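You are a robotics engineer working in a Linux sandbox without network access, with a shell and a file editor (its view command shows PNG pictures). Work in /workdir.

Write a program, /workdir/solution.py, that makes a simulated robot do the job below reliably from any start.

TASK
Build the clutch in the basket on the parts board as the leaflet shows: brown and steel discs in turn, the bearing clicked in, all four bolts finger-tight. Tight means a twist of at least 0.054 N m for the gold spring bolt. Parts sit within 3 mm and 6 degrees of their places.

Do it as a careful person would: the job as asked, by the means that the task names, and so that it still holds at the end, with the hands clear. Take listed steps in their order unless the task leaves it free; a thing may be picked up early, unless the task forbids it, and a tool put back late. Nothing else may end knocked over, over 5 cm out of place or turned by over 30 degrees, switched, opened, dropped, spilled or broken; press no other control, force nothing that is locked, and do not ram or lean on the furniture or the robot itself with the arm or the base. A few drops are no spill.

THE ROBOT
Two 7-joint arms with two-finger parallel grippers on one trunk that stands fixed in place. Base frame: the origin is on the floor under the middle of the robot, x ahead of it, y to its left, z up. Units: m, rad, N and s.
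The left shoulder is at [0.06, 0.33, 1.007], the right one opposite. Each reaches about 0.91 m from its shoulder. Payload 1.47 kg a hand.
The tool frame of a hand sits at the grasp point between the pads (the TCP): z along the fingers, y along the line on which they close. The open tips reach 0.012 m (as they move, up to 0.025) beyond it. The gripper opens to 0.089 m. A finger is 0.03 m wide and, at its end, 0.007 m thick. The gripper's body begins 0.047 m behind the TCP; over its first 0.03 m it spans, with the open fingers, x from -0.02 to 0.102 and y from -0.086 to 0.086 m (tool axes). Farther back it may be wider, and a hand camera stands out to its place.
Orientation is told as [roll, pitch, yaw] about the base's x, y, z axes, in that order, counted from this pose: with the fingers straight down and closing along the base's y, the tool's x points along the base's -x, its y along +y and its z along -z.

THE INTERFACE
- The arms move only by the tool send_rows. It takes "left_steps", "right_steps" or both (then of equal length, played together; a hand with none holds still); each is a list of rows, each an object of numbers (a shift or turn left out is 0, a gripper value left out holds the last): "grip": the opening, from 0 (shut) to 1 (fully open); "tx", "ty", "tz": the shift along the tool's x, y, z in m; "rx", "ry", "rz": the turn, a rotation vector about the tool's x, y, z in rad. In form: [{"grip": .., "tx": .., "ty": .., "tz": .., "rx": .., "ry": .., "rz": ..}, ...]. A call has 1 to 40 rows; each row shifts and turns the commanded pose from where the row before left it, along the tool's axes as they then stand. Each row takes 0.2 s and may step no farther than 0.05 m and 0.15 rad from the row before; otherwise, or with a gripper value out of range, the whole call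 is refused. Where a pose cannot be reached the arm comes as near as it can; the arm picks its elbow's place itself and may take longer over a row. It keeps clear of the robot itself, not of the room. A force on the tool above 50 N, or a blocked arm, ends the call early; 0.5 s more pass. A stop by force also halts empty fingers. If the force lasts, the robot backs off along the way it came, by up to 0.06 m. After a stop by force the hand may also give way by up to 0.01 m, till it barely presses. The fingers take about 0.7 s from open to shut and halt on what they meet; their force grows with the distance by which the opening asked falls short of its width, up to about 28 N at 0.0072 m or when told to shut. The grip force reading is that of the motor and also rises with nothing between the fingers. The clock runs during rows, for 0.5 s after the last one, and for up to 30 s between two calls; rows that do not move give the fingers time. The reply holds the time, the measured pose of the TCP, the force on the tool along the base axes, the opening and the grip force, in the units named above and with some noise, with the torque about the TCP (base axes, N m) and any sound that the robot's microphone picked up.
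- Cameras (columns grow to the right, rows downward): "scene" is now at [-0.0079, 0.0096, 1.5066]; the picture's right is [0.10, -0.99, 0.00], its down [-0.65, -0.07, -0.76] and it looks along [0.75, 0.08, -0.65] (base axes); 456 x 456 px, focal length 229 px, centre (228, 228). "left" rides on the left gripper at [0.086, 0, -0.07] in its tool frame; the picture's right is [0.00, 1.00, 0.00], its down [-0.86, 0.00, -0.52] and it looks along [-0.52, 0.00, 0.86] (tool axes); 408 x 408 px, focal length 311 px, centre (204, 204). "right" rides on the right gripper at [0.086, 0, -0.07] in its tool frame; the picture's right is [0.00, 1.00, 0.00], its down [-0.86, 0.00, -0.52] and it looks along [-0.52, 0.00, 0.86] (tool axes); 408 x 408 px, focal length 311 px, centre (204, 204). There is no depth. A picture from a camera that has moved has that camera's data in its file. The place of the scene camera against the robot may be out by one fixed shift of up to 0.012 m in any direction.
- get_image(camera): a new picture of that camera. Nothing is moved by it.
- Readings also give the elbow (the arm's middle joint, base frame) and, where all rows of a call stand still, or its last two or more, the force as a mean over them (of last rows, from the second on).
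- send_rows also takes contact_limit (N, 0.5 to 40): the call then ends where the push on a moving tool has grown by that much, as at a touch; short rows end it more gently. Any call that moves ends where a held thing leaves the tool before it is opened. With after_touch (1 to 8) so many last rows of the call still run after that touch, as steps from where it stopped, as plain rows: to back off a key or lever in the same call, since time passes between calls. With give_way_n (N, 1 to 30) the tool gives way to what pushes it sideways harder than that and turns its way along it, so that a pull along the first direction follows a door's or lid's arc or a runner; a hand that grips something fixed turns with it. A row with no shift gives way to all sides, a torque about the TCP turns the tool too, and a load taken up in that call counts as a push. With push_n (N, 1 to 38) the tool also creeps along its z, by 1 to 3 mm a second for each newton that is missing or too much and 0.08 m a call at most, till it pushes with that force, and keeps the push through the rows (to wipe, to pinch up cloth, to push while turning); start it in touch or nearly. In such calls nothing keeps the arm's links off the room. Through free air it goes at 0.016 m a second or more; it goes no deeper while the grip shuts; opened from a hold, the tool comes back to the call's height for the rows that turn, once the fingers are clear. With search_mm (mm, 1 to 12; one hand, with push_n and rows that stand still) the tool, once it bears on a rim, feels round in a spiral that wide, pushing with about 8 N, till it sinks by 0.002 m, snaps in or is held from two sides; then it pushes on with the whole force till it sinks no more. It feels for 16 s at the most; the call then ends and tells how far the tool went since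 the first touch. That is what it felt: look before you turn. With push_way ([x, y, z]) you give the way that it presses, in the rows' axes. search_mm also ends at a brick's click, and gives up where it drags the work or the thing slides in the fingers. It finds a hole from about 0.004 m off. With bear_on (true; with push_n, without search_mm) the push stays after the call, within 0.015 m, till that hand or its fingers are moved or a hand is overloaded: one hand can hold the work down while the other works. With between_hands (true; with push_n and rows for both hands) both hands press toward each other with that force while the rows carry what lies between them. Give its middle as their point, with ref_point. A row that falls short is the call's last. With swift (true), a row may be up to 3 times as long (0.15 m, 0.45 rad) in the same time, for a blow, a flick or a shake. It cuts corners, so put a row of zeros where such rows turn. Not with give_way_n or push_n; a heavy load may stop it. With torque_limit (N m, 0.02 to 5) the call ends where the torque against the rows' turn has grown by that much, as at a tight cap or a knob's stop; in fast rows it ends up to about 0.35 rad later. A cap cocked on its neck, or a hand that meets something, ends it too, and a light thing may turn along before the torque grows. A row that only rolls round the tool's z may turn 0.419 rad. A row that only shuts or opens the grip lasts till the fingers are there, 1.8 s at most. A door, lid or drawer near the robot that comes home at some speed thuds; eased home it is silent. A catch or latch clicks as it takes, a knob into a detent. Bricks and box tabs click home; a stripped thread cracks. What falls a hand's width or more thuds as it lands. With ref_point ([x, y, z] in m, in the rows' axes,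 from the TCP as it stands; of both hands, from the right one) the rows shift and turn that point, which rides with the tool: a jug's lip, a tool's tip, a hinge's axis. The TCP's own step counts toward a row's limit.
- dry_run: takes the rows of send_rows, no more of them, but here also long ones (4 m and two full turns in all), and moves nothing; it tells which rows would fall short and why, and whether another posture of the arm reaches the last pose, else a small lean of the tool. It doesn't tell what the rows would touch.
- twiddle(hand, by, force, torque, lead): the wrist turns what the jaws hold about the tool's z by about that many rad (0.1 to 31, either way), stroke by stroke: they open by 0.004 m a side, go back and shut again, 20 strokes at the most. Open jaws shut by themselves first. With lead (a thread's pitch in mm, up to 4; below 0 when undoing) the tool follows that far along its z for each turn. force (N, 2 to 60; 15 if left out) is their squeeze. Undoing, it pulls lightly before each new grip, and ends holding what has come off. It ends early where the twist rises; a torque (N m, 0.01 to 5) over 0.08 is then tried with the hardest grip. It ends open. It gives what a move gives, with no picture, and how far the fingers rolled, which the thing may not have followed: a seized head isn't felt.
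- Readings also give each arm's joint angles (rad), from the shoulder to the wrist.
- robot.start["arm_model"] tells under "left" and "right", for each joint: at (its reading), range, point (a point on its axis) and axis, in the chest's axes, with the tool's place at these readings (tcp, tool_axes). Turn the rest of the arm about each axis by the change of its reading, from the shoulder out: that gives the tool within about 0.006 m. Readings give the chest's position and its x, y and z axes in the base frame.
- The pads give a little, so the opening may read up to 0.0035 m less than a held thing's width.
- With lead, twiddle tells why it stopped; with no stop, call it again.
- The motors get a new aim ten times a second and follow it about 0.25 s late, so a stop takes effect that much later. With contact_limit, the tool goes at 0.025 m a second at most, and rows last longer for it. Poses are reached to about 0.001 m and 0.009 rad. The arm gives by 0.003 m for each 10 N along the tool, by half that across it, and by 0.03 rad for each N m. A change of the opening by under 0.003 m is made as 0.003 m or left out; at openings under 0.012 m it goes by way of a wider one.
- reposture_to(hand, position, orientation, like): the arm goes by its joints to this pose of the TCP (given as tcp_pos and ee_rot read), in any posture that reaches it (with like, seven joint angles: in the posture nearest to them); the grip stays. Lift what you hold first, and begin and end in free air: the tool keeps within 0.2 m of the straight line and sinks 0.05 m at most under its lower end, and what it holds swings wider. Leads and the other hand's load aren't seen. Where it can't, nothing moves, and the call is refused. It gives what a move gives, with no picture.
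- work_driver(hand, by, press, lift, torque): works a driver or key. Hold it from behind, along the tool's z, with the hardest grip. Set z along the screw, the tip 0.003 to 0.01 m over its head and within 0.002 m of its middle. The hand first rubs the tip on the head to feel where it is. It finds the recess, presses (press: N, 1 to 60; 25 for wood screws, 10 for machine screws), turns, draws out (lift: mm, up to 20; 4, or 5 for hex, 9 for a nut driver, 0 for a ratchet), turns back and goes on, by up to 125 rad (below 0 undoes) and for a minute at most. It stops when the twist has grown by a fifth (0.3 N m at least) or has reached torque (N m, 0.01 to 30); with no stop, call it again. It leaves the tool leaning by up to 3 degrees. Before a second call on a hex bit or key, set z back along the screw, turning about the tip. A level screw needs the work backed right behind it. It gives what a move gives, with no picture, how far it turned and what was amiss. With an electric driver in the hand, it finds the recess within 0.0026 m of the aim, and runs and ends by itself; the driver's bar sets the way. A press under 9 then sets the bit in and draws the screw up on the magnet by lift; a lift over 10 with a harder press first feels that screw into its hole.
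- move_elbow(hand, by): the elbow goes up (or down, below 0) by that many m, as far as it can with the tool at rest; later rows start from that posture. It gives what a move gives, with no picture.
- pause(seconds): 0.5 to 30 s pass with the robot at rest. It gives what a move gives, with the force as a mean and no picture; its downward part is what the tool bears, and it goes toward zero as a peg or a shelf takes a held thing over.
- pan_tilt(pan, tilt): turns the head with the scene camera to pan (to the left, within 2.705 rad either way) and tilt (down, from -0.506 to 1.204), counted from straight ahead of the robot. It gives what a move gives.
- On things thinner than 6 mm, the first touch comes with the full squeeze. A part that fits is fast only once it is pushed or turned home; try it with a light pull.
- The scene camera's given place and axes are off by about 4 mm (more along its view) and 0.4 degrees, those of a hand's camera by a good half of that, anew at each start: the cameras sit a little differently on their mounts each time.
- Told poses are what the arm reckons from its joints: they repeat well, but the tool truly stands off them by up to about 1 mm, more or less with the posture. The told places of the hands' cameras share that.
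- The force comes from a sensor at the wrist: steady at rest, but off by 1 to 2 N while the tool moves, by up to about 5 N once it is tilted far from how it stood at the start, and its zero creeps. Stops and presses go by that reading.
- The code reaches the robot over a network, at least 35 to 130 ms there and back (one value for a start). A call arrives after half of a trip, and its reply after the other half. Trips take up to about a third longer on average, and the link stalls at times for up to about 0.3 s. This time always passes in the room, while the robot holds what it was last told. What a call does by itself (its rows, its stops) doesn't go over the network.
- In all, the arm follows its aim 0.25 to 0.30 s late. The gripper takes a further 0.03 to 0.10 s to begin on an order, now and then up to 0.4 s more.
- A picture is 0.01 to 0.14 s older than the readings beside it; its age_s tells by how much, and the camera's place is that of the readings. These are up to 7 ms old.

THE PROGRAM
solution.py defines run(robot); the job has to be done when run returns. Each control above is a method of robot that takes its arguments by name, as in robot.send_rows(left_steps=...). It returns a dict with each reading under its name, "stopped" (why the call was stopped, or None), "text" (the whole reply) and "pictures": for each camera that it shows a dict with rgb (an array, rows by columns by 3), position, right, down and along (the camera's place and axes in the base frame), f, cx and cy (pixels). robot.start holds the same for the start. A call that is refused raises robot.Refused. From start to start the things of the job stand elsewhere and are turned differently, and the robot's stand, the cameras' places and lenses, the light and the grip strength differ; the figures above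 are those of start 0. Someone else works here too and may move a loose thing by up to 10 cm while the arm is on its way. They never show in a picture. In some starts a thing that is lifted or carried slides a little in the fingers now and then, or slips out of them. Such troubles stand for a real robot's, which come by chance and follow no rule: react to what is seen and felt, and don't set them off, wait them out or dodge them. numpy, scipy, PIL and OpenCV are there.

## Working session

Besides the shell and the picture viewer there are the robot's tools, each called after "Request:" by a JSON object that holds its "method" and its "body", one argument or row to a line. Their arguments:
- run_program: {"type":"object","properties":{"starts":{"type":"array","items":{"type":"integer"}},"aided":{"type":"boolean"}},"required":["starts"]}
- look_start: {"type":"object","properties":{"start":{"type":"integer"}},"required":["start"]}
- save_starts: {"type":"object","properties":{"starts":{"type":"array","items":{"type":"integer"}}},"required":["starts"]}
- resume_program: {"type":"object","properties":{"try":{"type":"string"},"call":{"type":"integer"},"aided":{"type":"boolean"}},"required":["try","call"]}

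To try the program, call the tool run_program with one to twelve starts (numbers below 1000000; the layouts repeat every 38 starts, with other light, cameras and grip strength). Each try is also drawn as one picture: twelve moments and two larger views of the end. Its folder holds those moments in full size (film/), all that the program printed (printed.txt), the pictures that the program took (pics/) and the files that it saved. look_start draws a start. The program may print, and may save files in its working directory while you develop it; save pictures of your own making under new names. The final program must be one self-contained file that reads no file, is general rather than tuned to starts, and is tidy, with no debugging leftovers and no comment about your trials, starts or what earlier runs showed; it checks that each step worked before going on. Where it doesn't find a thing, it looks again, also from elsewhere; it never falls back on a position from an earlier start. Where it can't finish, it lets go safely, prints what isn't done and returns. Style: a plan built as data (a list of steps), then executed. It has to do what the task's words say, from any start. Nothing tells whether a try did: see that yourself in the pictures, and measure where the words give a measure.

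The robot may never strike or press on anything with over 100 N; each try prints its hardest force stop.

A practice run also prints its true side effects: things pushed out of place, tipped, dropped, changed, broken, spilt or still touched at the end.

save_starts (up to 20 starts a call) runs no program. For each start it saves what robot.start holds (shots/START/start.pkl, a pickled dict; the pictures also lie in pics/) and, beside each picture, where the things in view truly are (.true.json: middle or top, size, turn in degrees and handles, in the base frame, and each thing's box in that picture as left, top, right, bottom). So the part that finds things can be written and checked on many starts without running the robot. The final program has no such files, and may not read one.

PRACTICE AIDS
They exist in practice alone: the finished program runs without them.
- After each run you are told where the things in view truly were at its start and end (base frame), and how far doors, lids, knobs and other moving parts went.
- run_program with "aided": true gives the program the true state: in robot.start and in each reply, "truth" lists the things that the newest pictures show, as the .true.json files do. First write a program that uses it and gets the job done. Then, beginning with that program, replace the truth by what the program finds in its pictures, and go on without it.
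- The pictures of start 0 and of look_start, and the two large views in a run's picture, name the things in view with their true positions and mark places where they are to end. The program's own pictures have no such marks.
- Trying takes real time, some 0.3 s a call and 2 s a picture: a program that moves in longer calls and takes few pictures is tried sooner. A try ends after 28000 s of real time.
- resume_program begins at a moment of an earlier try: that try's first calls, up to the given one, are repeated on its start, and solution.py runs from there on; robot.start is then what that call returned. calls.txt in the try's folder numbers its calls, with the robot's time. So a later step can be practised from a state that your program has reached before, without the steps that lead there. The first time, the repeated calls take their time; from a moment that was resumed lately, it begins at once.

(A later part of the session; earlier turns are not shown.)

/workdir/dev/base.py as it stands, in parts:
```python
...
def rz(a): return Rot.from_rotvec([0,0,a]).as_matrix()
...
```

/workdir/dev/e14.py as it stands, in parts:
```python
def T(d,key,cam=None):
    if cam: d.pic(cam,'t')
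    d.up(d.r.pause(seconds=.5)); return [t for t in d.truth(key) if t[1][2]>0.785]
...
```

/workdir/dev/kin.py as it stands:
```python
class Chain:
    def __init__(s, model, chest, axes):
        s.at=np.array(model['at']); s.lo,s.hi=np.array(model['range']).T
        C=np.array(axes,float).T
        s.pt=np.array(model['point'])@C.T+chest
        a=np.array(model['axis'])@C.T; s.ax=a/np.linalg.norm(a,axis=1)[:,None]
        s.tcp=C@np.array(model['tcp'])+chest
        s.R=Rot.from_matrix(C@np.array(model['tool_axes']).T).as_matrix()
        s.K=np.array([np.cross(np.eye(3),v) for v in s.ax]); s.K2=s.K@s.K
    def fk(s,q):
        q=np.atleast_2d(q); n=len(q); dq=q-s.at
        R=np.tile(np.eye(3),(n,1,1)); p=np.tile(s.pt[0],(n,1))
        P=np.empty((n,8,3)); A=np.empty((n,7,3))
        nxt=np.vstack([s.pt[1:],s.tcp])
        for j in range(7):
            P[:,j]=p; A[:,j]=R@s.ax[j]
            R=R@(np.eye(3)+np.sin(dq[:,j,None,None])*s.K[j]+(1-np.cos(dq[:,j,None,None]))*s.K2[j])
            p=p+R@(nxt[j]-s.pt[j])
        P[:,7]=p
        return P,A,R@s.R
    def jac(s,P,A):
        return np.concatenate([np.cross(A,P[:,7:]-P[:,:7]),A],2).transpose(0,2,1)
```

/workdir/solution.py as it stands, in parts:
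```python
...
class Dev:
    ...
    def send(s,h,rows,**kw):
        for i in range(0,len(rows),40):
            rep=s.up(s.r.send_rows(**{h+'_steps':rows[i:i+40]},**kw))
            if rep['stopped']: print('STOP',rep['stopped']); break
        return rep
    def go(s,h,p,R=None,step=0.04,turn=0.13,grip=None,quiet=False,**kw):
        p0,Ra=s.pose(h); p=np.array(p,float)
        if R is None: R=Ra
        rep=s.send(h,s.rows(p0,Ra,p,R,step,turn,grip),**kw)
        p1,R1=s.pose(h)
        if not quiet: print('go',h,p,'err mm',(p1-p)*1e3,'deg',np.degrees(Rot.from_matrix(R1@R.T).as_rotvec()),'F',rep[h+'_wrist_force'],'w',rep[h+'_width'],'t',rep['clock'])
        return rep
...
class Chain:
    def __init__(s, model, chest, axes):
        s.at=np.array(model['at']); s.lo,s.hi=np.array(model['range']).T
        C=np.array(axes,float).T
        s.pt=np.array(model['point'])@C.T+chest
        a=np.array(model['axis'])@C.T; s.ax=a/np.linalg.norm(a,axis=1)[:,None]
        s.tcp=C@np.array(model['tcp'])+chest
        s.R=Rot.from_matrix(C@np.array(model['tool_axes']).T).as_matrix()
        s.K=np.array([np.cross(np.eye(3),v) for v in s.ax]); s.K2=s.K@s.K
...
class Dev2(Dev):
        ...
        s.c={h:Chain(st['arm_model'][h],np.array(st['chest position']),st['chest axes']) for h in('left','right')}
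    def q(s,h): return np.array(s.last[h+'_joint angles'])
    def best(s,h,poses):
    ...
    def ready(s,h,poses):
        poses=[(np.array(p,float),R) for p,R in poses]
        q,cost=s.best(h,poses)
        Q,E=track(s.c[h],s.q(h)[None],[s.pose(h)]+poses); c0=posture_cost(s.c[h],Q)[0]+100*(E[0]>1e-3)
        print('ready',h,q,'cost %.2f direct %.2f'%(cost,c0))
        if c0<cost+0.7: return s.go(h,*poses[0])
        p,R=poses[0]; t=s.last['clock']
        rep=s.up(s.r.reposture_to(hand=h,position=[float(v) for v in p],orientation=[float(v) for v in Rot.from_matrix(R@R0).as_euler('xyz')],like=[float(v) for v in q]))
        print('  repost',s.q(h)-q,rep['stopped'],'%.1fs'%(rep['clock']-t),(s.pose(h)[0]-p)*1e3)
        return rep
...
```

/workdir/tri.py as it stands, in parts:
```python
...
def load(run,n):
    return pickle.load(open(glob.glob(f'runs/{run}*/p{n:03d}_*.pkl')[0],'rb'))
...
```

View /workdir/v/a.png

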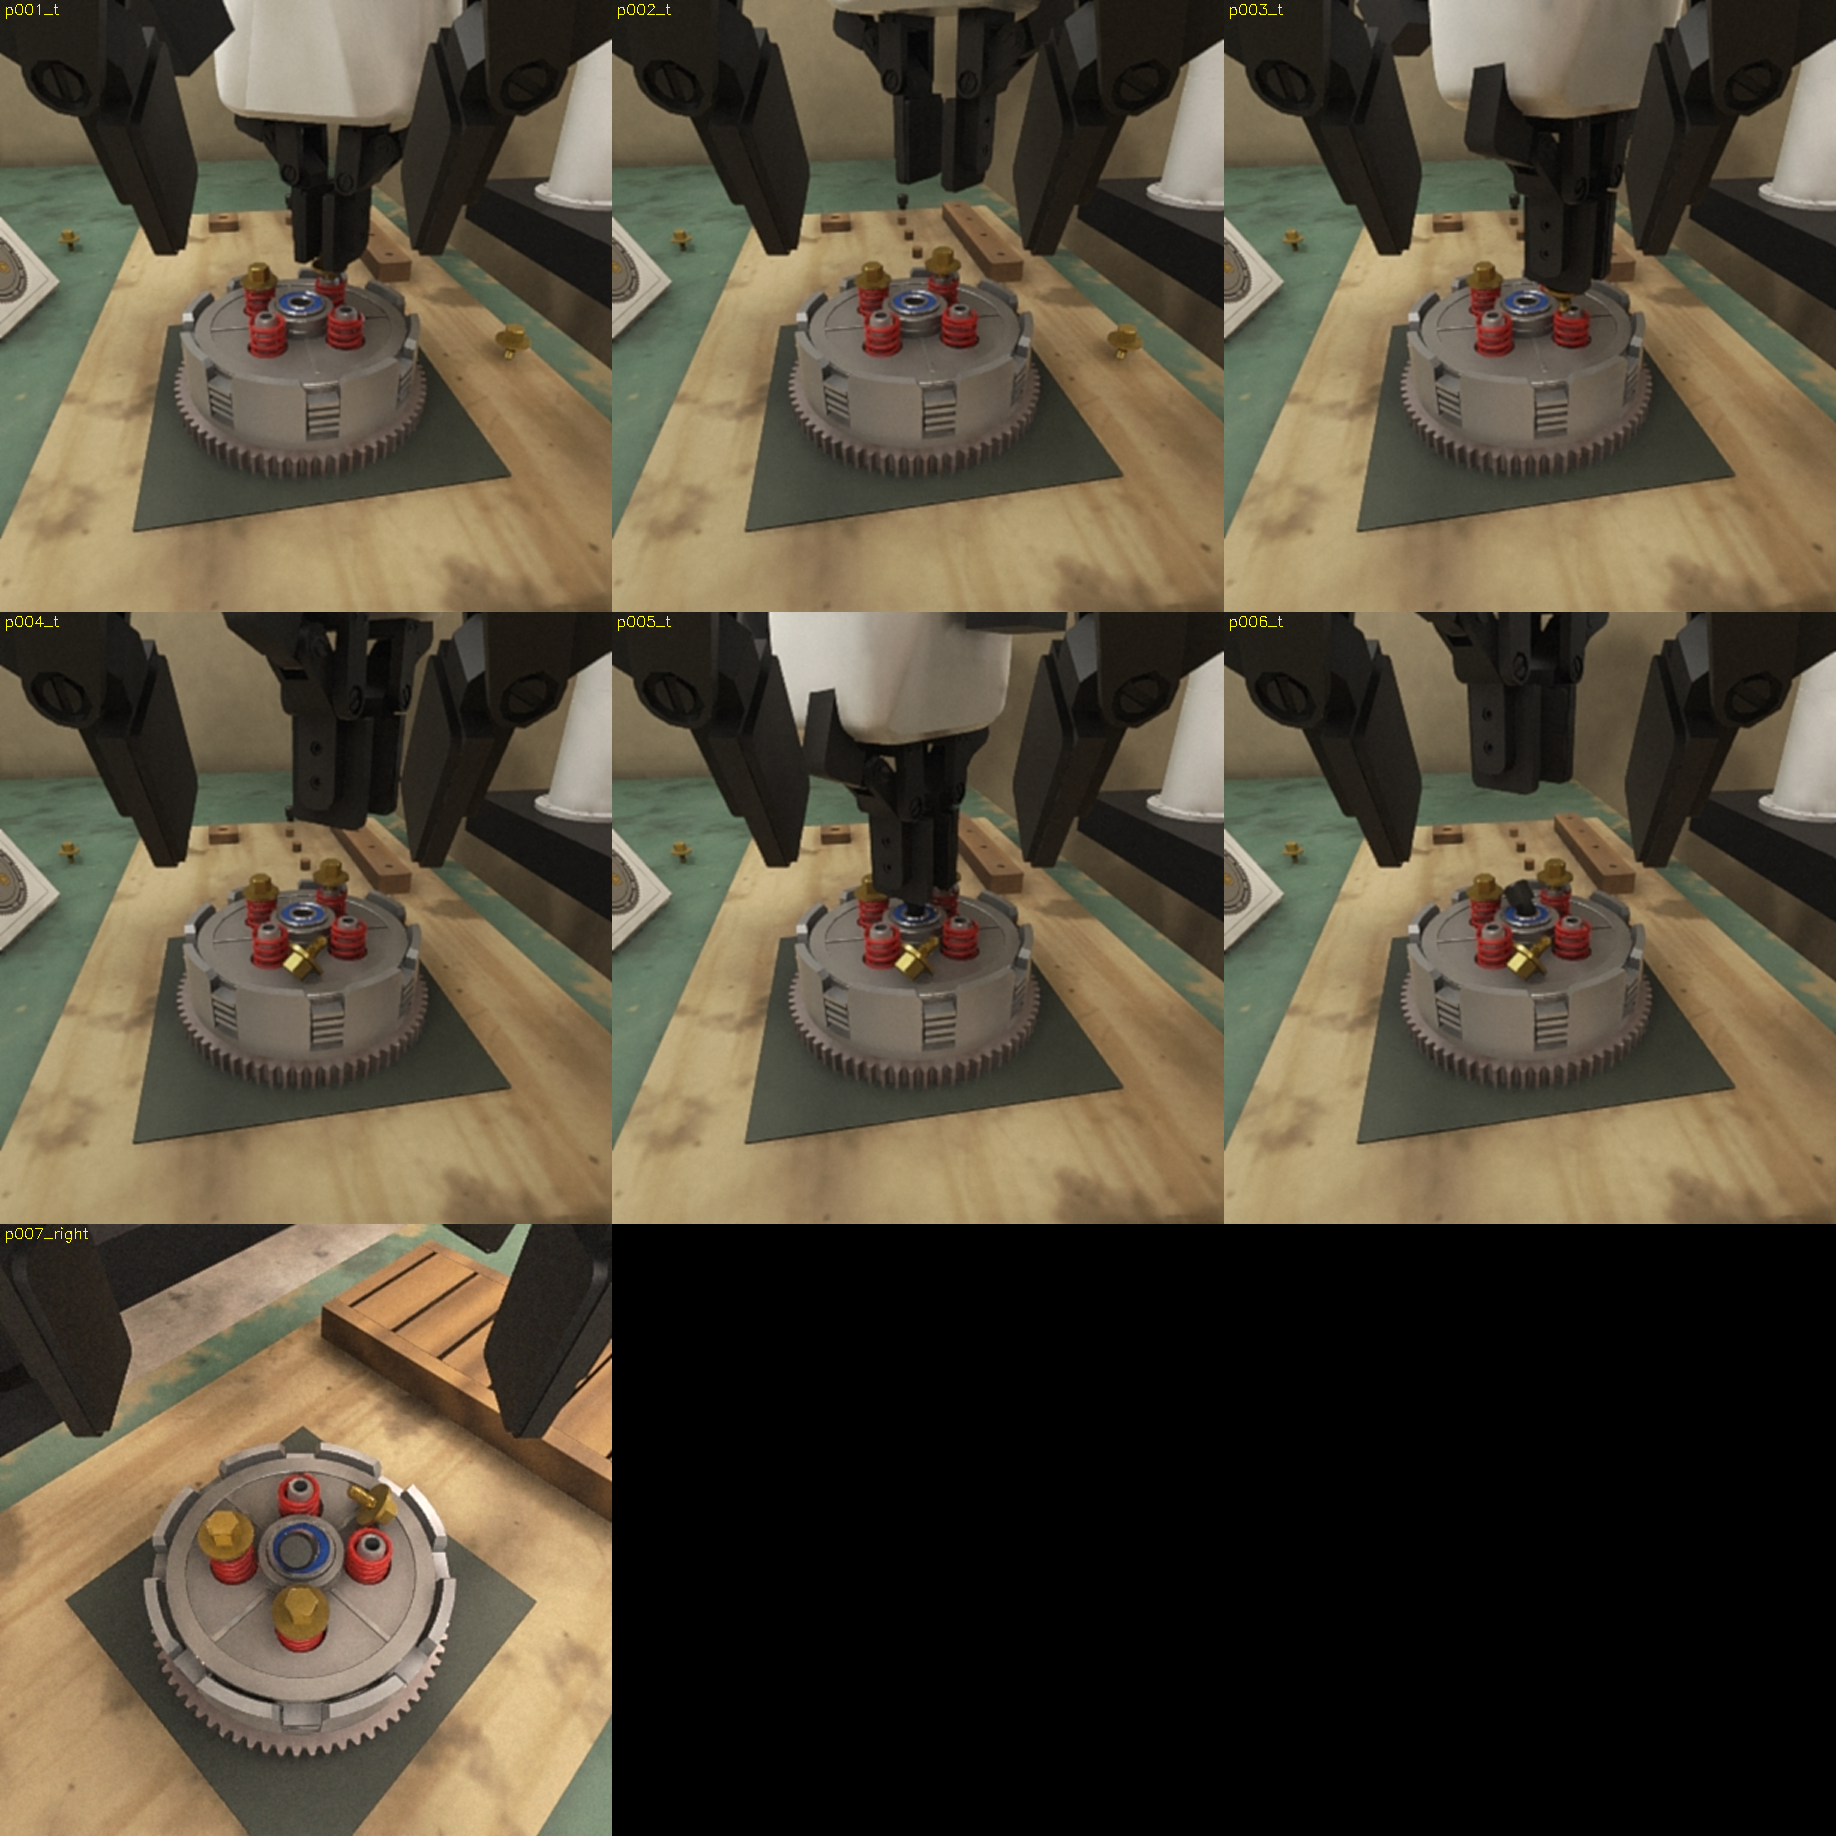

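```bash
cd /workdir && python - <<'EOF'
import json,glob,pickle,numpy as np
np.set_printoptions(precision=4,suppress=True,linewidth=200)
st=pickle.load(open('shots/2/start.pkl','rb'))
for h in('left','right'):
    m=st['arm_model'][h]; print(h,np.array(m['range']).T,sep='\n')
exec(open('dev/base.py').read()); exec(open('dev/kin.py').read())
c=Chain(st['arm_model']['left'],np.array(st['chest position']),st['chest axes'])
P,A,R=c.fk(np.zeros(7)); print(P[0],A[0],R[0],sep='\n')
c=Chain(st['arm_model']['right'],np.array(st['chest position']),st['chest axes'])
P,A,R=c.fk(np.zeros(7)); print(P[0],A[0],R[0],sep='\n')
Bs={}
for n in range(38):
    th={}
    for f in glob.glob(f'shots/{n}/pics/*.true.json'):
        for t in json.load(open(f))['things']: th[(t['name'],tuple(t['centre']))]=t
    b=sorted([t for t in th.values() if 'brown' in t['name']],key=lambda t:t['centre'][0])
    yaw=np.radians(b[0]['yaw']+90); Rz=rz(yaw)
    B=np.array(b[0]['centre'])+Rz@[0.118,-0.208,0]; Bs[n]=(B[0],B[1],yaw)
    pl=[t for t in th.values() if 'plate' in t['name']]
    s=pickle.load(open(f'shots/{n}/start.pkl','rb'))
    dl=np.hypot(B[0]-.06,B[1]-.33); dr=np.hypot(B[0]-.06,B[1]+.33)
    p=np.array(pl[0]['centre']) if pl else np.zeros(3)
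    print(n,len(b),B[:2],'L %.3f R %.3f'%(dl,dr),'plate',(Rz.T@(p-B))[:2],'L %.3f R %.3f'%(np.hypot(p[0]-.06,p[1]-.33),np.hypot(p[0]-.06,p[1]+.33)),s['chest position'][2])
pickle.dump(Bs,open('dev/Bs.pkl','wb'))
EOF
```

```text
left
[[-3.0543 -2.0246 -3.0543 -0.0524 -3.0543 -1.6581 -3.0543]
 [ 3.0543  2.0595  3.0543  3.1591  3.0543  3.1067  3.0543]]
right
[[-3.0543 -2.0246 -3.0543 -0.0524 -3.0543 -1.6581 -3.0543]
 [ 3.0543  2.0595  3.0543  3.1591  3.0543  3.1067  3.0543]]
[[ 0.0601  0.3301  1.007 ]
 [ 0.0601  0.3301  1.007 ]
 [ 0.0601  0.3301  1.3   ]
 [ 0.1127  0.3301  1.3   ]
 [ 0.0352  0.3302  1.6425]
 [ 0.0352  0.3302  1.6425]
 [-0.0408  0.3301  1.7395]
 [-0.0408  0.3301  1.8893]]
[[ 0.      0.     -1.    ]
 [ 0.      1.      0.    ]
 [-0.0001  0.     -1.    ]
 [ 0.0001  1.     -0.0001]
 [-0.0001 -0.0001 -1.    ]
 [ 0.0002  1.     -0.0001]
 [-0.0001 -0.0002 -1.    ]]
[[-1.     -0.0002  0.0001]
 [ 0.0002 -1.      0.0002]
 [ 0.0001  0.0002  1.    ]]
[[ 0.0601 -0.3299  1.007 ]
 [ 0.0601 -0.3299  1.007 ]
 [ 0.0601 -0.3299  1.3   ]
 [ 0.1126 -0.3299  1.3   ]
 [ 0.0351 -0.33    1.6425]
 [ 0.0351 -0.33    1.6425]
 [-0.0409 -0.33    1.7395]
 [-0.0408 -0.33    1.8893]]
[[ 0.      0.      1.    ]
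 [-0.      1.      0.    ]
 [-0.     -0.      1.    ]
 [-0.      1.      0.    ]
 [-0.0001 -0.0001  1.    ]
 [-0.      1.      0.0001]
 [-0.     -0.0001  1.    ]]
[[-1.      0.     -0.    ]
 [-0.     -1.     -0.0001]
 [-0.     -0.0001  1.    ]]
0 4 [0.675 0.14 ] L 0.644 R 0.774 plate [ 0.075 -0.135] L 0.763 R 0.767 1.0072
1 4 [0.625 0.19 ] L 0.582 R 0.768 plate [ 0.08  -0.181] L 0.720 R 0.729 1.0071
2 4 [0.525 0.04 ] L 0.548 R 0.594 plate [ 0.06 -0.18] L 0.705 R 0.558 1.007
3 4 [ 0.575 -0.01 ] L 0.617 R 0.606 plate [ 0.101 -0.171] L 0.800 R 0.634 1.0073
4 4 [0.575 0.09 ] L 0.568 R 0.665 plate [ 0.092 -0.155] L 0.724 R 0.662 1.007
5 4 [ 0.625 -0.01 ] L 0.659 R 0.649 plate [ 0.046 -0.168] L 0.795 R 0.630 1.007
6 4 [0.675 0.14 ] L 0.644 R 0.774 plate [ 0.094 -0.163] L 0.792 R 0.773 1.0071
7 4 [0.725 0.09 ] L 0.707 R 0.787 plate [ 0.06 -0.18] L 0.838 R 0.764 1.007
8 4 [0.575 0.09 ] L 0.568 R 0.665 plate [-0.027 -0.196] L 0.654 R 0.537 1.007
9 4 [0.575 0.04 ] L 0.591 R 0.634 plate [ 0.06 -0.18] L 0.743 R 0.606 1.0071
10 4 [0.4845 0.4704] L 0.447 R 0.906 plate [ 0.0595 -0.1802] L 0.597 R 0.930 1.0069
11 4 [0.675 0.14 ] L 0.644 R 0.774 plate [ 0.037 -0.147] L 0.734 R 0.728 1.0069
12 4 [0.525 0.04 ] L 0.548 R 0.594 plate [ 0.026 -0.17 ] L 0.673 R 0.530 1.0069
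13 4 [0.575 0.14 ] L 0.549 R 0.697 plate [ 0.078 -0.162] L 0.690 R 0.668 1.0069
14 4 [ 0.625 -0.01 ] L 0.659 R 0.649 plate [ 0.06 -0.18] L 0.813 R 0.640 1.0071
15 4 [ 0.575 -0.01 ] L 0.617 R 0.606 plate [ 0.082 -0.19 ] L 0.798 R 0.611 1.0071
16 4 [0.575 0.04 ] L 0.591 R 0.634 plate [ 0.06 -0.18] L 0.743 R 0.606 1.0069
17 4 [0.525 0.14 ] L 0.502 R 0.661 plate [ 0.06 -0.18] L 0.642 R 0.600 1.007
18 4 [0.625 0.14 ] L 0.596 R 0.735 plate [ 0.06 -0.18] L 0.726 R 0.689 1.007
19 4 [0.625 0.09 ] L 0.614 R 0.704 plate [ 0.079 -0.178] L 0.768 R 0.688 1.007
20 4 [0.625 0.09 ] L 0.614 R 0.704 plate [ 0.068 -0.186] L 0.763 R 0.675 1.007
21 4 [0.575 0.09 ] L 0.568 R 0.665 plate [ 0.06 -0.18] L 0.712 R 0.623 1.007
22 4 [0.575 0.04 ] L 0.591 R 0.634 plate [ 0.008 -0.24 ] L 0.745 R 0.539 1.0069
23 4 [0.575 0.09 ] L 0.568 R 0.665 plate [ 0.06 -0.18] L 0.712 R 0.623 1.007
24 4 [0.625 0.19 ] L 0.582 R 0.768 plate [ 0.047 -0.198] L 0.699 R 0.692 1.0071
25 4 [0.575 0.14 ] L 0.549 R 0.697 plate [ 0.106 -0.198] L 0.732 R 0.678 1.0069
26 4 [0.575 0.04 ] L 0.591 R 0.634 plate [ 0.06 -0.18] L 0.743 R 0.606 1.0069
27 4 [0.675 0.09 ] L 0.660 R 0.745 plate [ 0.074 -0.195] L 0.815 R 0.725 1.007
28 4 [0.625 0.09 ] L 0.614 R 0.704 plate [ 0.062 -0.212] L 0.773 R 0.661 1.007
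29 4 [0.575 0.19 ] L 0.534 R 0.732 plate [ 0.06 -0.18] L 0.658 R 0.668 1.007
30 4 [0.575 0.09 ] L 0.568 R 0.665 plate [ 0.074 -0.21 ] L 0.741 R 0.625 1.007
31 4 [0.575 0.04 ] L 0.591 R 0.634 plate [ 0.051 -0.138] L 0.710 R 0.612 1.0069
32 4 [0.625 0.04 ] L 0.635 R 0.675 plate [ 0.01  -0.144] L 0.720 R 0.618 1.007
33 4 [0.625 0.14 ] L 0.596 R 0.735 plate [ 0.033 -0.212] L 0.721 R 0.651 1.0071
34 4 [0.575 0.04 ] L 0.591 R 0.634 plate [ 0.068 -0.158] L 0.735 R 0.620 1.0071
35 4 [0.575 0.04 ] L 0.591 R 0.634 plate [ 0.06 -0.18] L 0.743 R 0.606 1.0071
36 4 [0.675 0.19 ] L 0.631 R 0.805 plate [ 0.043 -0.229] L 0.754 R 0.719 1.0071
37 4 [0.575 0.09 ] L 0.568 R 0.665 plate [ 0.06 -0.18] L 0.712 R 0.623 1.007
```

```bash
mkdir -p /workdir/src && cd /workdir && cat > src/a_geometry.py <<'EOF'
"""Builds the clutch of the leaflet in the basket on the parts board.

The job is a list of steps (PLAN, at the end of the file). Each step finds its part with the
cameras, fits it, and checks the result before the next one begins.

Poses are 4 x 4 matrices in the robot's base frame. Lengths are in m and angles in rad.
"""
import itertools
from dataclasses import dataclass, field

import cv2
import numpy as np
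from scipy.optimize import least_squares
from scipy.spatial.transform import Rotation

MM = 0.001
DEG = np.pi / 180
X, Y, Z = np.eye(3)


class Setback(Exception):
    """A try at a step went wrong in a way that another try may mend."""


# --------------------------------------------------------------------------- geometry

def norm(v):
    return np.linalg.norm(v, axis=-1)


def unit(v):
    return np.asarray(v, float) / norm(v)[..., None]


def pose(position=(0, 0, 0), axes=np.eye(3)):
    result = np.eye(4)
    result[:3, :3], result[:3, 3] = axes, position
    return result


def shift(x=0.0, y=0.0, z=0.0):
    return pose((x, y, z))


def spin(axis, angle=1.0):
    return pose(axes=Rotation.from_rotvec(np.asarray(axis, float) * angle).as_matrix())


def level(x, y, z, yaw=0.0):
    return shift(x, y, z) @ spin(Z, yaw)


def aligned(position, z_axis, y_axis):
    """The pose with this z axis whose y axis comes nearest to y_axis."""
    x_axis = unit(np.cross(y_axis, z_axis))
    return pose(position, np.array([x_axis, np.cross(unit(z_axis), x_axis), unit(z_axis)]).T)


def moved(poses, by):
    result = np.array(poses)
    result[..., :3, 3] += by
    return result


def inverse(poses):
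    return np.linalg.inv(poses)


def carry(poses, points):
    """Points (n, 3), given in the frame of each pose, in the frame that the poses are given in."""
    return points @ poses[..., :3, :3].swapaxes(-1, -2) + poses[..., None, :3, 3]


def rotation_vector(poses):
    return Rotation.from_matrix(poses[..., :3, :3]).as_rotvec()


def yaw_of(poses):
    return np.arctan2(poses[..., 1, 0], poses[..., 0, 0])


def tilt_of(poses):
    return np.arccos(np.clip(poses[..., 2, 2], -1, 1))


def heading(angle):
    return np.stack([np.cos(angle), np.sin(angle), np.zeros_like(angle)], -1)


def wrapped(angle, period=2 * np.pi):
    return (angle + period / 2) % period - period / 2


def between(start, end, step=0.04, turn=0.14):
    """Evenly spaced poses on the straight way from start (left out) to end."""
    way, rotation = end[:3, 3] - start[:3, 3], rotation_vector(inverse(start) @ end)
    count = int(np.ceil(max(norm(way) / step, norm(rotation) / turn, 1) - 1e-9))
    return [moved(start @ spin(rotation, k / count), way * k / count) for k in range(1, count + 1)]


def box_points(xs, ys, zs, spacing):
    """Points on the faces of a box."""
    ticks = [np.linspace(a, b, int(np.ceil(abs(b - a) / spacing)) + 1) for a, b in (xs, ys, zs)]
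    grid = np.stack(np.meshgrid(*ticks), -1).reshape(-1, 3)
    return grid[((grid == grid.min(0)) | (grid == grid.max(0))).any(1)]


def circle(radius, z=0.0, count=24, x=0.0, y=0.0):
    return heading(np.arange(count) * 2 * np.pi / count) * radius + (x, y, z)

EOF
cat > src/b_things.py <<'EOF'

# --------------------------------------------------------------------------- the things of the job
# The board's frame and the basket's frame have their origin in the middle of the mat's top, with
# x pointing away from the front edge. A part's frame has z along its axis, from its lower end up.

MAT_HEIGHT = 0.754  # above the floor; refined by touch
MAT_HALF = 80 * MM
BOARD_TOP, TABLE_TOP = -2 * MM, -14 * MM
BOARD_X, BOARD_Y = (-0.15, 0.13), (-0.35, 0.29)
RACK_Y, RACK_SLOTS = 0.208, -0.118 + 0.036 * np.arange(7)
FURNITURE = [  # x from, x to, y from, y to, top
    (*BOARD_X, *BOARD_Y, BOARD_TOP),
    (-MAT_HALF, MAT_HALF, -MAT_HALF, MAT_HALF, 0.0),
    (-0.140, 0.120, 0.148, 0.268, 0.023),  # disc rack
    (-0.109, -0.081, -0.316, -0.114, 0.017),  # bolt rail
    (0.022, 0.058, -0.308, -0.272, 0.011),  # pin block
    *[(-0.036, -0.024, y - 0.006, y + 0.006, 0.007) for y in (-0.14, -0.19, -0.24, -0.29)],  # pegs
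    *[(0.225 + 0.01 * k, 0.50, -0.22, 0.22, 0.03 * (k + 1)) for k in range(9)],  # leaflet
    (-0.90, 0.70, -0.90, -0.745, 2.0),  # wall
]

WALL_INSIDE, WALL_OUTSIDE, WALL_TOP = 57 * MM, 61.5 * MM, 45 * MM
GEAR_RADIUS, GEAR_TOP = 66.5 * MM, 10 * MM
HUB_INSIDE, HUB_OUTSIDE, HUB_TOP = 40 * MM, 45 * MM, 33.5 * MM
SHAFT_TOP, STACK_FLOOR = 29 * MM, 19 * MM
POST_RADIUS, POST_HOLE, POST_TOP = 5 * MM, 3 * MM, 55 * MM
POSTS = 27 * MM * heading(np.array([-45, 45, -135, 135]) * DEG)
PLATE_FACE, CUP_RADIUS = 15 * MM, 10 * MM


@dataclass(frozen=True)
class Kind:
    name: str
    body: tuple  # cylinders along the axis: from, to, radius

    @property
    def length(self):
        return self.body[-1][1]

    @property
    def radius(self):
        return max(radius for _, _, radius in self.body)

    def rims(self, count=24):
        """For each cylinder, points round its two ends."""
        return np.array([np.vstack([circle(r, low, count), circle(r, high, count)])
                         for low, high, r in self.body])


def kind(name, *body):
    return Kind(name, tuple(tuple(MM * size for size in cylinder) for cylinder in body))


BROWN = kind("brown disc", (0, 3, 62))
STEEL = kind("steel disc", (0, 1.6, 54))
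PLATE = kind("pressure plate", (0, 12, 39), (12, 15, 54), (15, 26, 16.5))
BEARING = kind("bearing", (0, 8, 13))
SPRING = kind("spring", (0, 28, 8.8))
BOLT = kind("bolt", (0, 12, 3), (12, 14, 10), (14, 22, 5.4))
PIN = kind("lifter pin", (0, 8, 4.75), (8, 19, 7))


@dataclass(eq=False)
class Part:
    kind: Kind
    pose: np.ndarray

    @property
    def middle(self):
        return self.pose[:3, 3] + self.pose[:3, 2] * self.kind.length / 2


class Bench:
    """What is known of the work place, and the room that it leaves for the arms."""

    CORNER, CELLS = np.array([-0.7, -0.9]), (1300, 1600)

    def __init__(self, board):
        self.board = board
        self.basket = board.copy()
        self.loose = []
        self.fitted = []

    def heights(self, without=None):
        """A map of the highest thing over each square millimetre, in the board's frame."""
        grid = np.full(self.CELLS, TABLE_TOP, np.float32)
        to_board = inverse(self.board)

        def raise_to(outline, top):
            cells = np.round((outline[:, 1::-1] - self.CORNER[::-1]) / MM).astype(np.int32)
            cells = np.clip(cells, 0, np.array(self.CELLS[::-1]) - 1)
            column, row, columns, rows = cv2.boundingRect(cells)
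            inside = np.zeros((rows, columns), np.uint8)
            cv2.fillConvexPoly(inside, cv2.convexHull(cells - (column, row)), 1)
            patch = grid[row:row + rows, column:column + columns]
            np.maximum(patch, top, out=patch, where=inside > 0)

        for x0, x1, y0, y1, top in FURNITURE:
            raise_to(np.array(list(itertools.product((x0, x1), (y0, y1)))), top)
        basket = to_board @ self.basket
        raise_to(carry(basket, circle(GEAR_RADIUS)), GEAR_TOP)
        raise_to(carry(basket, circle(WALL_OUTSIDE)), SHAFT_TOP)
        for inner, outer, top in (HUB_INSIDE, HUB_OUTSIDE, HUB_TOP), (WALL_INSIDE, WALL_OUTSIDE, WALL_TOP):
            ring = carry(basket, np.vstack([circle(inner, count=48), circle(outer, count=48)]))
            for k in range(48):
                raise_to(ring[[k - 1, k, 48 + (k - 1) % 48, 48 + k]], top)
        for x, y, _ in POSTS:
            raise_to(carry(basket, circle(POST_RADIUS, x=x, y=y)), POST_TOP)
        placed = [Part(part.kind, self.basket @ part.pose) for part in self.fitted]
        for part in placed + [part for part in self.loose if part is not without]:
            for rims in carry(to_board @ part.pose, part.kind.rims().reshape(-1, 3)).reshape(-1, 48, 3):
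                raise_to(rims, rims[:, 2].max())
        return HeightMap(grid, to_board, self.CORNER)


class HeightMap:
    def __init__(self, grid, to_board, corner):
        self.grids, self.to_board, self.corner = {0: grid}, to_board, corner

    def gap(self, points, berth=0):
        """How far each point is above all that lies within berth (mm) of it."""
        if berth not in self.grids:
            shape = cv2.MORPH_ELLIPSE if berth < 5 else cv2.MORPH_RECT
            self.grids[berth] = cv2.dilate(self.grids[0], cv2.getStructuringElement(shape, (2 * berth + 1,) * 2))
        grid = self.grids[berth]
        local = points @ self.to_board[:3, :3].T + self.to_board[:3, 3]
        cells = np.clip(np.round((local[..., :2] - self.corner) / MM).astype(int), 0, np.array(grid.shape) - 1)
        return local[..., 2] - grid[cells[..., 0], cells[..., 1]]

    def hand_gap(self, tools, width, berth=1):
        """For each tool pose, how far the hand could sink before it touches something."""
        fingers, body = hand_points(width)
        return np.minimum(self.gap(carry(tools, fingers), berth).min(-1),
                          self.gap(carry(tools, body), berth + 7).min(-1) - 4 * MM)

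    def arm_gap(self, joints):
        """The same for the links between the given joint positions."""
        shares = np.linspace(0, 1, 5)[:, None, None, None]
        points = joints[:, 2:6] * shares + joints[:, 3:7] * (1 - shares)
        return self.gap(points, 62).min((0, 2)) - 62 * MM

EOF
cat > src/c_arm.py <<'EOF'

# --------------------------------------------------------------------------- the arms

FULL_OPENING = 89 * MM
PAD_HALF = 15 * MM
HAND_DOWN = np.diag([-1.0, 1.0, -1.0])
CAMERA_ON_TOOL = aligned((0.086, 0, -0.07), (-0.5175, 0, 0.8557), (-0.8557, 0, -0.5175))
HAND_BODY = [((-0.024, 0.024), (-0.053, 0.053), (-0.070, -0.047)),
             ((-0.036, 0.036), (-0.053, 0.053), (-0.170, -0.070)),
             ((-0.056, -0.036), (-0.030, 0.030), (-0.118, -0.080)),
             ((0.036, 0.107), (-0.030, 0.030), (-0.105, -0.062))]


def tip_reach(width):
    """How far the finger tips stand beyond the TCP; they swing on an arc as they open."""
    return 0.0251 - 0.055 + np.sqrt(0.055 ** 2 - ((width - 0.018) / 2) ** 2)


def finger_boxes(width):
    """Pad, back and knuckle of each finger, in the tool's frame."""
    tip, inner = tip_reach(width), width / 2
    return [(xs, (side * inner, side * (inner + thick)), (tip - back, tip - front))
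            for side in (-1, 1)
            for xs, thick, front, back in (((-PAD_HALF, PAD_HALF), 0.0065, 0.0, 0.040),
                                           ((-0.009, 0.009), 0.013, 0.008, 0.042),
                                           ((-0.015, 0.015), 0.020, 0.040, 0.060))]


def hand_points(width):
    span = 0.052 + 0.38 * width
    links = (-0.015, 0.015), (-span, span), (-0.080, tip_reach(width) - 0.058)
    return (np.vstack([box_points(*box, 0.0044) for box in finger_boxes(width)[:2] + finger_boxes(width)[3:5]]),
            np.vstack([box_points(*box, 0.016) for box in finger_boxes(width)[2::3] + [links] + HAND_BODY]))


class Chain:
    """Kinematics of one arm, for many postures at once."""

    def __init__(self, model, chest):
        self.at = np.array(model["at"])
        self.low, self.high = np.array(model["range"]).T
        self.points = carry(chest, np.vstack([model["point"], model["tcp"]]))
        self.axes = unit(np.array(model["axis"]) @ chest[:3, :3].T)
        self.tool_axes = Rotation.from_matrix(chest[:3, :3] @ np.array(model["tool_axes"]).T).as_matrix()
        self.skew = np.array([np.cross(np.eye(3), axis) for axis in self.axes])
        self.shoulder = self.points[1]

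    def forward(self, angles):
        """Joint positions, joint axes and tool pose of each posture."""
        turns = np.atleast_2d(angles) - self.at
        joints, axes = np.empty((len(turns), 8, 3)), np.empty((len(turns), 7, 3))
        joints[:, 0], rotation = self.points[0], np.eye(3)
        for j, skew in enumerate(self.skew):
            axes[:, j] = rotation @ self.axes[j]
            turn = turns[:, j, None, None]
            rotation = rotation @ (np.eye(3) + np.sin(turn) * skew + (1 - np.cos(turn)) * (skew @ skew))
            joints[:, j + 1] = joints[:, j] + rotation @ (self.points[j + 1] - self.points[j])
        tools = np.tile(np.eye(4), (len(turns), 1, 1))
        tools[:, :3, :3], tools[:, :3, 3] = rotation @ self.tool_axes, joints[:, 7]
        return joints, axes, tools

    def approach(self, angles, goals, rounds, ease=np.ones(7), damping=1e-5):
        """Least joint motion toward the goals; returns the postures and what is left to go."""
        for _ in range(rounds + 1):
            joints, axes, tools = self.forward(angles)
            turn = rotation_vector(goals[..., :3, :3] @ tools[:, :3, :3].swapaxes(1, 2))
            error = np.hstack([goals[..., :3, 3] - tools[:, :3, 3], turn])
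            lever = np.concatenate([np.cross(axes, joints[:, 7:] - joints[:, :7]), axes], 2)
            eased = lever * ease[:, None]
            change = (eased @ np.linalg.solve(lever.swapaxes(1, 2) @ eased + damping * np.eye(6), error[..., None]))[..., 0]
            angles = angles + change / np.maximum(1, np.abs(change / np.sqrt(ease)).max(1, keepdims=True) / 0.4)
        return angles, norm(error[:, :3]) + 0.2 * norm(error[:, 3:])

    def follow(self, angles, path):
        """The postures that the arm goes through along a path of tool poses, and the worst miss."""
        postures, worst = [], 0.0
        for goal in path:
            angles, miss = self.approach(np.atleast_2d(angles), goal, 3)
            postures.append(angles[0])
            worst = max(worst, miss[0])
        return np.array(postures), worst

    def strain(self, angles, room):
        """A cost for postures near a joint's limit, full stretch, a flat wrist or the furniture."""
        def short(value, enough, scale):
            return (np.maximum(0, enough - value) / scale) ** 2
        joints = self.forward(angles)[0]
        margin = np.minimum(angles - self.low, self.high - angles).min(1)
        off_trunk = np.maximum(joints[:, 5:, 0] - 0.2, np.abs(joints[:, 5:, 1]) - 0.28).min(1)
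        return (short(margin, 0.55, 0.25) + short(angles[:, 3], 0.85, 0.3) + short(off_trunk, 0.03, 0.03)
                + short(room.arm_gap(joints), 0.03, 0.012) + 0.3 * short(angles[:, 5], 0.4, 0.6)
                + 0.15 * angles[:, 2] ** 2 + 0.08 * angles[:, 4] ** 2)

    def solve(self, goals, room):
        """The easiest posture for each tool pose and its strain, which is infinite out of reach."""
        best, least = np.zeros((len(goals), 7)), np.full(len(goals), np.inf)
        wrists = goals[:, :3, 3] - 0.247 * goals[:, :3, 2] - self.shoulder
        near = np.flatnonzero(norm(wrists) < 0.73)
        if not len(near):
            return best, least
        hand = np.sign(self.axes[0, 2])
        for swivel in (0.0, -0.8, 0.8):
            angles = np.tile([0, 0.2, swivel, 1.8, 0, 1.0, 0], (len(near), 1))
            angles[:, 0] = hand * np.arctan2(wrists[near, 1], wrists[near, 0]) - 0.7 * swivel
            angles, _ = self.approach(angles, goals[near], 8, np.array([1, 1, 0.02, 1, 1, 1, 30]), 2e-3)
            angles[:, 3] = np.maximum(angles[:, 3], 0.6)
            angles, miss = self.approach(angles, goals[near], 7, np.array([1, 1, 0.1, 1, 1, 1, 1]))
            angles[:, 6] = wrapped(angles[:, 6])
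            strain = np.where((miss < 0.3 * MM) & (angles[:, 3] > 0.45), self.strain(angles, room), np.inf)
            better = strain < np.minimum(least[near], TOO_STRAINED)
            best[near[better]], least[near[better]] = angles[better], strain[better]
        return best, least


TOO_STRAINED = 3.0


class Arm:
    """One arm with its gripper and camera."""

    def __init__(self, robot, side, readings, bench):
        self.robot, self.side, self.readings, self.bench = robot, side, readings, bench
        chest = pose(readings["chest position"], np.array(readings["chest axes"]).T)
        self.chain = Chain(readings["arm_model"][side], chest)
        self.aim = self.tool
        self.mount = np.eye(4)  # from the camera's told pose to its true one
        self.load = None  # the held Part, with its pose in the tool's frame

    def reading(self, name):
        return np.array(self.readings[f"{self.side}_{name}"])

    @property
    def tool(self):
        return pose(self.reading("tcp_pos"), Rotation.from_euler("xyz", self.reading("ee_rot")).as_matrix() @ HAND_DOWN)

    @property
    def angles(self):
        return self.reading("joint angles")

    @property
    def width(self):
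        return float(self.reading("width"))

    def call(self, control, **arguments):
        reply = getattr(self.robot, control)(**arguments)
        self.readings.update(reply)
        return reply

    def send(self, rows, **options):
        return self.call("send_rows", **{f"{self.side}_steps": rows}, **options)

    def grip(self, width):
        self.send([{"grip": float(np.clip(width / FULL_OPENING, 0, 1))}])
        return self.width

    def play(self, path, step=0.04, **options):
        """Runs through the tool poses of a path; returns why it was stopped, if it was."""
        poses = [self.aim]
        for goal in path:
            poses += between(poses[-1], goal, step)
        changes = [inverse(a) @ b for a, b in zip(poses, poses[1:])]
        rows = [dict(zip(("tx", "ty", "tz", "rx", "ry", "rz"), map(float, [*c[:3, 3], *rotation_vector(c)])))
                for c in changes]
        for first in range(0, len(rows), 40):
            stopped = self.send(rows[first:first + 40], **options)["stopped"]
            if stopped:
                self.aim = self.tool
                if "row's line" in stopped:
                    way = unit(poses[-1][:3, 3] - poses[-2][:3, 3])
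                    self.aim = moved(poses[-1], way * (way @ (self.tool - poses[-1])[:3, 3]))
                return stopped
        self.aim = poses[-1]
        return None

    def is_at(self, goal):
        error = inverse(goal) @ self.tool
        return norm(error[:3, 3]) < 1.3 * MM and norm(rotation_vector(error)) < 0.7 * DEG

    def move(self, *path, step=0.04):
        """Moves through free air to the last pose of a path."""
        for _ in range(3):
            stopped = self.play(path, step)
            if stopped:
                raise Setback(f"the {self.side} arm was stopped: {stopped.split(': ')[-1].split(';')[0]}")
            if not self.is_at(path[-1]):
                self.call("pause", seconds=0.5)
            if self.is_at(path[-1]):
                return
            self.aim, path = self.tool, path[-1:]
        if norm((self.tool - path[-1])[:3, 3]) > 3 * MM:
            raise Setback(f"the {self.side} arm fell short of its goal")

    def rise(self, height, step=0.04):
        self.move(moved(self.aim, height * Z), step=step)

    def feel(self, goal, force=3.0):
        """Moves gently to a pose; True if the hand touched something on the way."""
        stopped = self.play([goal], 2.5 * MM, contact_limit=force)
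        if stopped and "as much as was asked" not in stopped:
            raise Setback(f"the {self.side} arm was stopped: {stopped.split(': ')[-1].split(';')[0]}")
        return bool(stopped)

    def is_clear(self, path, room):
        """Whether hand and load keep off everything along a path, or no nearer than at its ends."""
        path = np.array(path)
        gaps = room.hand_gap(path, self.width, 6)
        if self.load:
            rims = self.load.kind.rims().reshape(-1, 3)
            gaps = np.minimum(gaps, room.gap(carry(path @ self.load.pose, rims), 6).min(1))
        return gaps.min() >= min(10 * MM, gaps[0], gaps[-1]) - 0.5 * MM

    def lifted(self, tool, angles, height):
        """The way up from a pose, drawn toward the shoulder where the reach would not do."""
        inward = unit((self.chain.shoulder - tool[:3, 3]) * (1, 1, 0))
        for draw in (0.0, 0.3, 0.7):
            way = between(tool, moved(tool, height * (Z + draw * inward)), 0.02)
            postures, miss = self.chain.follow(angles, way)
            if miss < MM and postures[-1, 3] > min(0.6, angles[3] - 0.02):
                break
        return way, postures[-1]

    def travel(self, goal, angles=None):
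        """Goes over all that is in the way to a tool pose, arriving in about the given posture."""
        room = self.bench.heights()
        if angles is None:
            (angles,), (strain,) = self.chain.solve(goal[None], room)
            if np.isinf(strain):
                raise Setback(f"the {self.side} arm can't reach where it has to go")
        for height in (0.0, 0.02, 0.04, 0.07, 0.10, 0.14, 0.19):
            up, start = self.lifted(self.aim, self.angles, height)
            down, end = self.lifted(goal, angles, height)
            line = np.linspace(start, end, int(np.abs(end - start).max() / 0.04) + 2)
            joints, _, across = self.chain.forward(line)
            across = [up[-1], *across[1:-1], down[-1]]
            if not self.is_clear(across, room) or room.arm_gap(joints).min() < 0:
                continue
            across = spaced(across)
            path = [up[-1]] * (height > 0) + across + [goal] * (height > 0)
            postures, miss = self.chain.follow(start, across)
            if (miss < MM and np.abs(postures[-1] - end).max() < 0.4
                    and self.chain.strain(postures, room).max() < self.chain.strain(line, room).max() + 1):
                return self.move(*path)
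            if height >= 0.07 and self.repose(up[-1], down[-1], end):
                return self.move(goal)
        raise Setback(f"the {self.side} arm finds no free way")

    def repose(self, start, goal, angles):
        """Goes from start to goal by the joints, into the given posture; False if the robot won't."""
        self.move(start)
        orientation = Rotation.from_matrix(goal[:3, :3] @ HAND_DOWN).as_euler("xyz")
        try:
            stopped = self.call("reposture_to", hand=self.side, position=goal[:3, 3].tolist(),
                                orientation=orientation.tolist(), like=angles.tolist())["stopped"]
        except self.robot.Refused:
            return False
        self.aim = self.tool if stopped else goal
        if stopped:
            raise Setback(f"the {self.side} arm was stopped: {stopped.split(': ')[-1].split(';')[0]}")
        return True

    def park(self):
        out = np.sign(self.chain.shoulder[1])
        spot = pose((0.36, 0.33 * out + 0.05 + 0.09 * out, MAT_HEIGHT + 0.27), HAND_DOWN) @ spin(Z, out * 130 * DEG)
        if norm((self.tool - spot)[:3, 3]) > 0.01:
            self.travel(spot)

    def shoot(self):
        picture = self.robot.get_image(camera=self.side)["pictures"][self.side]
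        return Shot(picture, self.mount, self.width)


def spaced(path, step=0.036, turn=0.13):
    """Thins out a dense path (without its first pose) to about one pose for each row."""
    kept = [path[0]]
    for last, this in zip(path, path[1:]):
        change = inverse(kept[-1]) @ this
        if (norm(change[:3, 3]) > step or norm(rotation_vector(change)) > turn) and last is not kept[-1]:
            kept.append(last)
    return kept[1:] + [path[-1]]

EOF
cat > build.sh <<'EOF'
#!/bin/bash
# build.sh [extra files]: concatenates src/*.py (+ extras) into solution.py
cd /workdir; cat src/[a-z]_*.py "$@" > solution.py; python -c "import ast;ast.parse(open('/workdir/solution.py').read())"
EOF
chmod +x build.sh; python - <<'EOF'
import json,glob
for n in [0,2,7,10,24]:
    for f in glob.glob(f'/workdir/shots/{n}/pics/*.true.json'):
        for t in json.load(open(f))['things']:
            if 'leaf' in t['name'] or 'board' in t['name']: print(n,t)
EOF
grep -o "clutch leaflet middle [^;]*" -h -r runs/*/printed.txt | head -3; ls runs/021_start2/pics | head -5; cat runs/021_start2/pics/$(ls runs/021_start2/pics | grep json | head -1) | head -c 600
```

```text
360_left.json
360_left.png
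367_left.json
367_left.png
377_left.json
{"position": [0.5609, 0.2471, 0.9126], "right": [0.9849, -0.1735, -0.0003], "down": [-0.0808, -0.4602, 0.8841], "along": [-0.1536, -0.8707, -0.4673], "f": 311.3, "cx": 204.0, "cy": 204.0, "age_s": 0.024}
```

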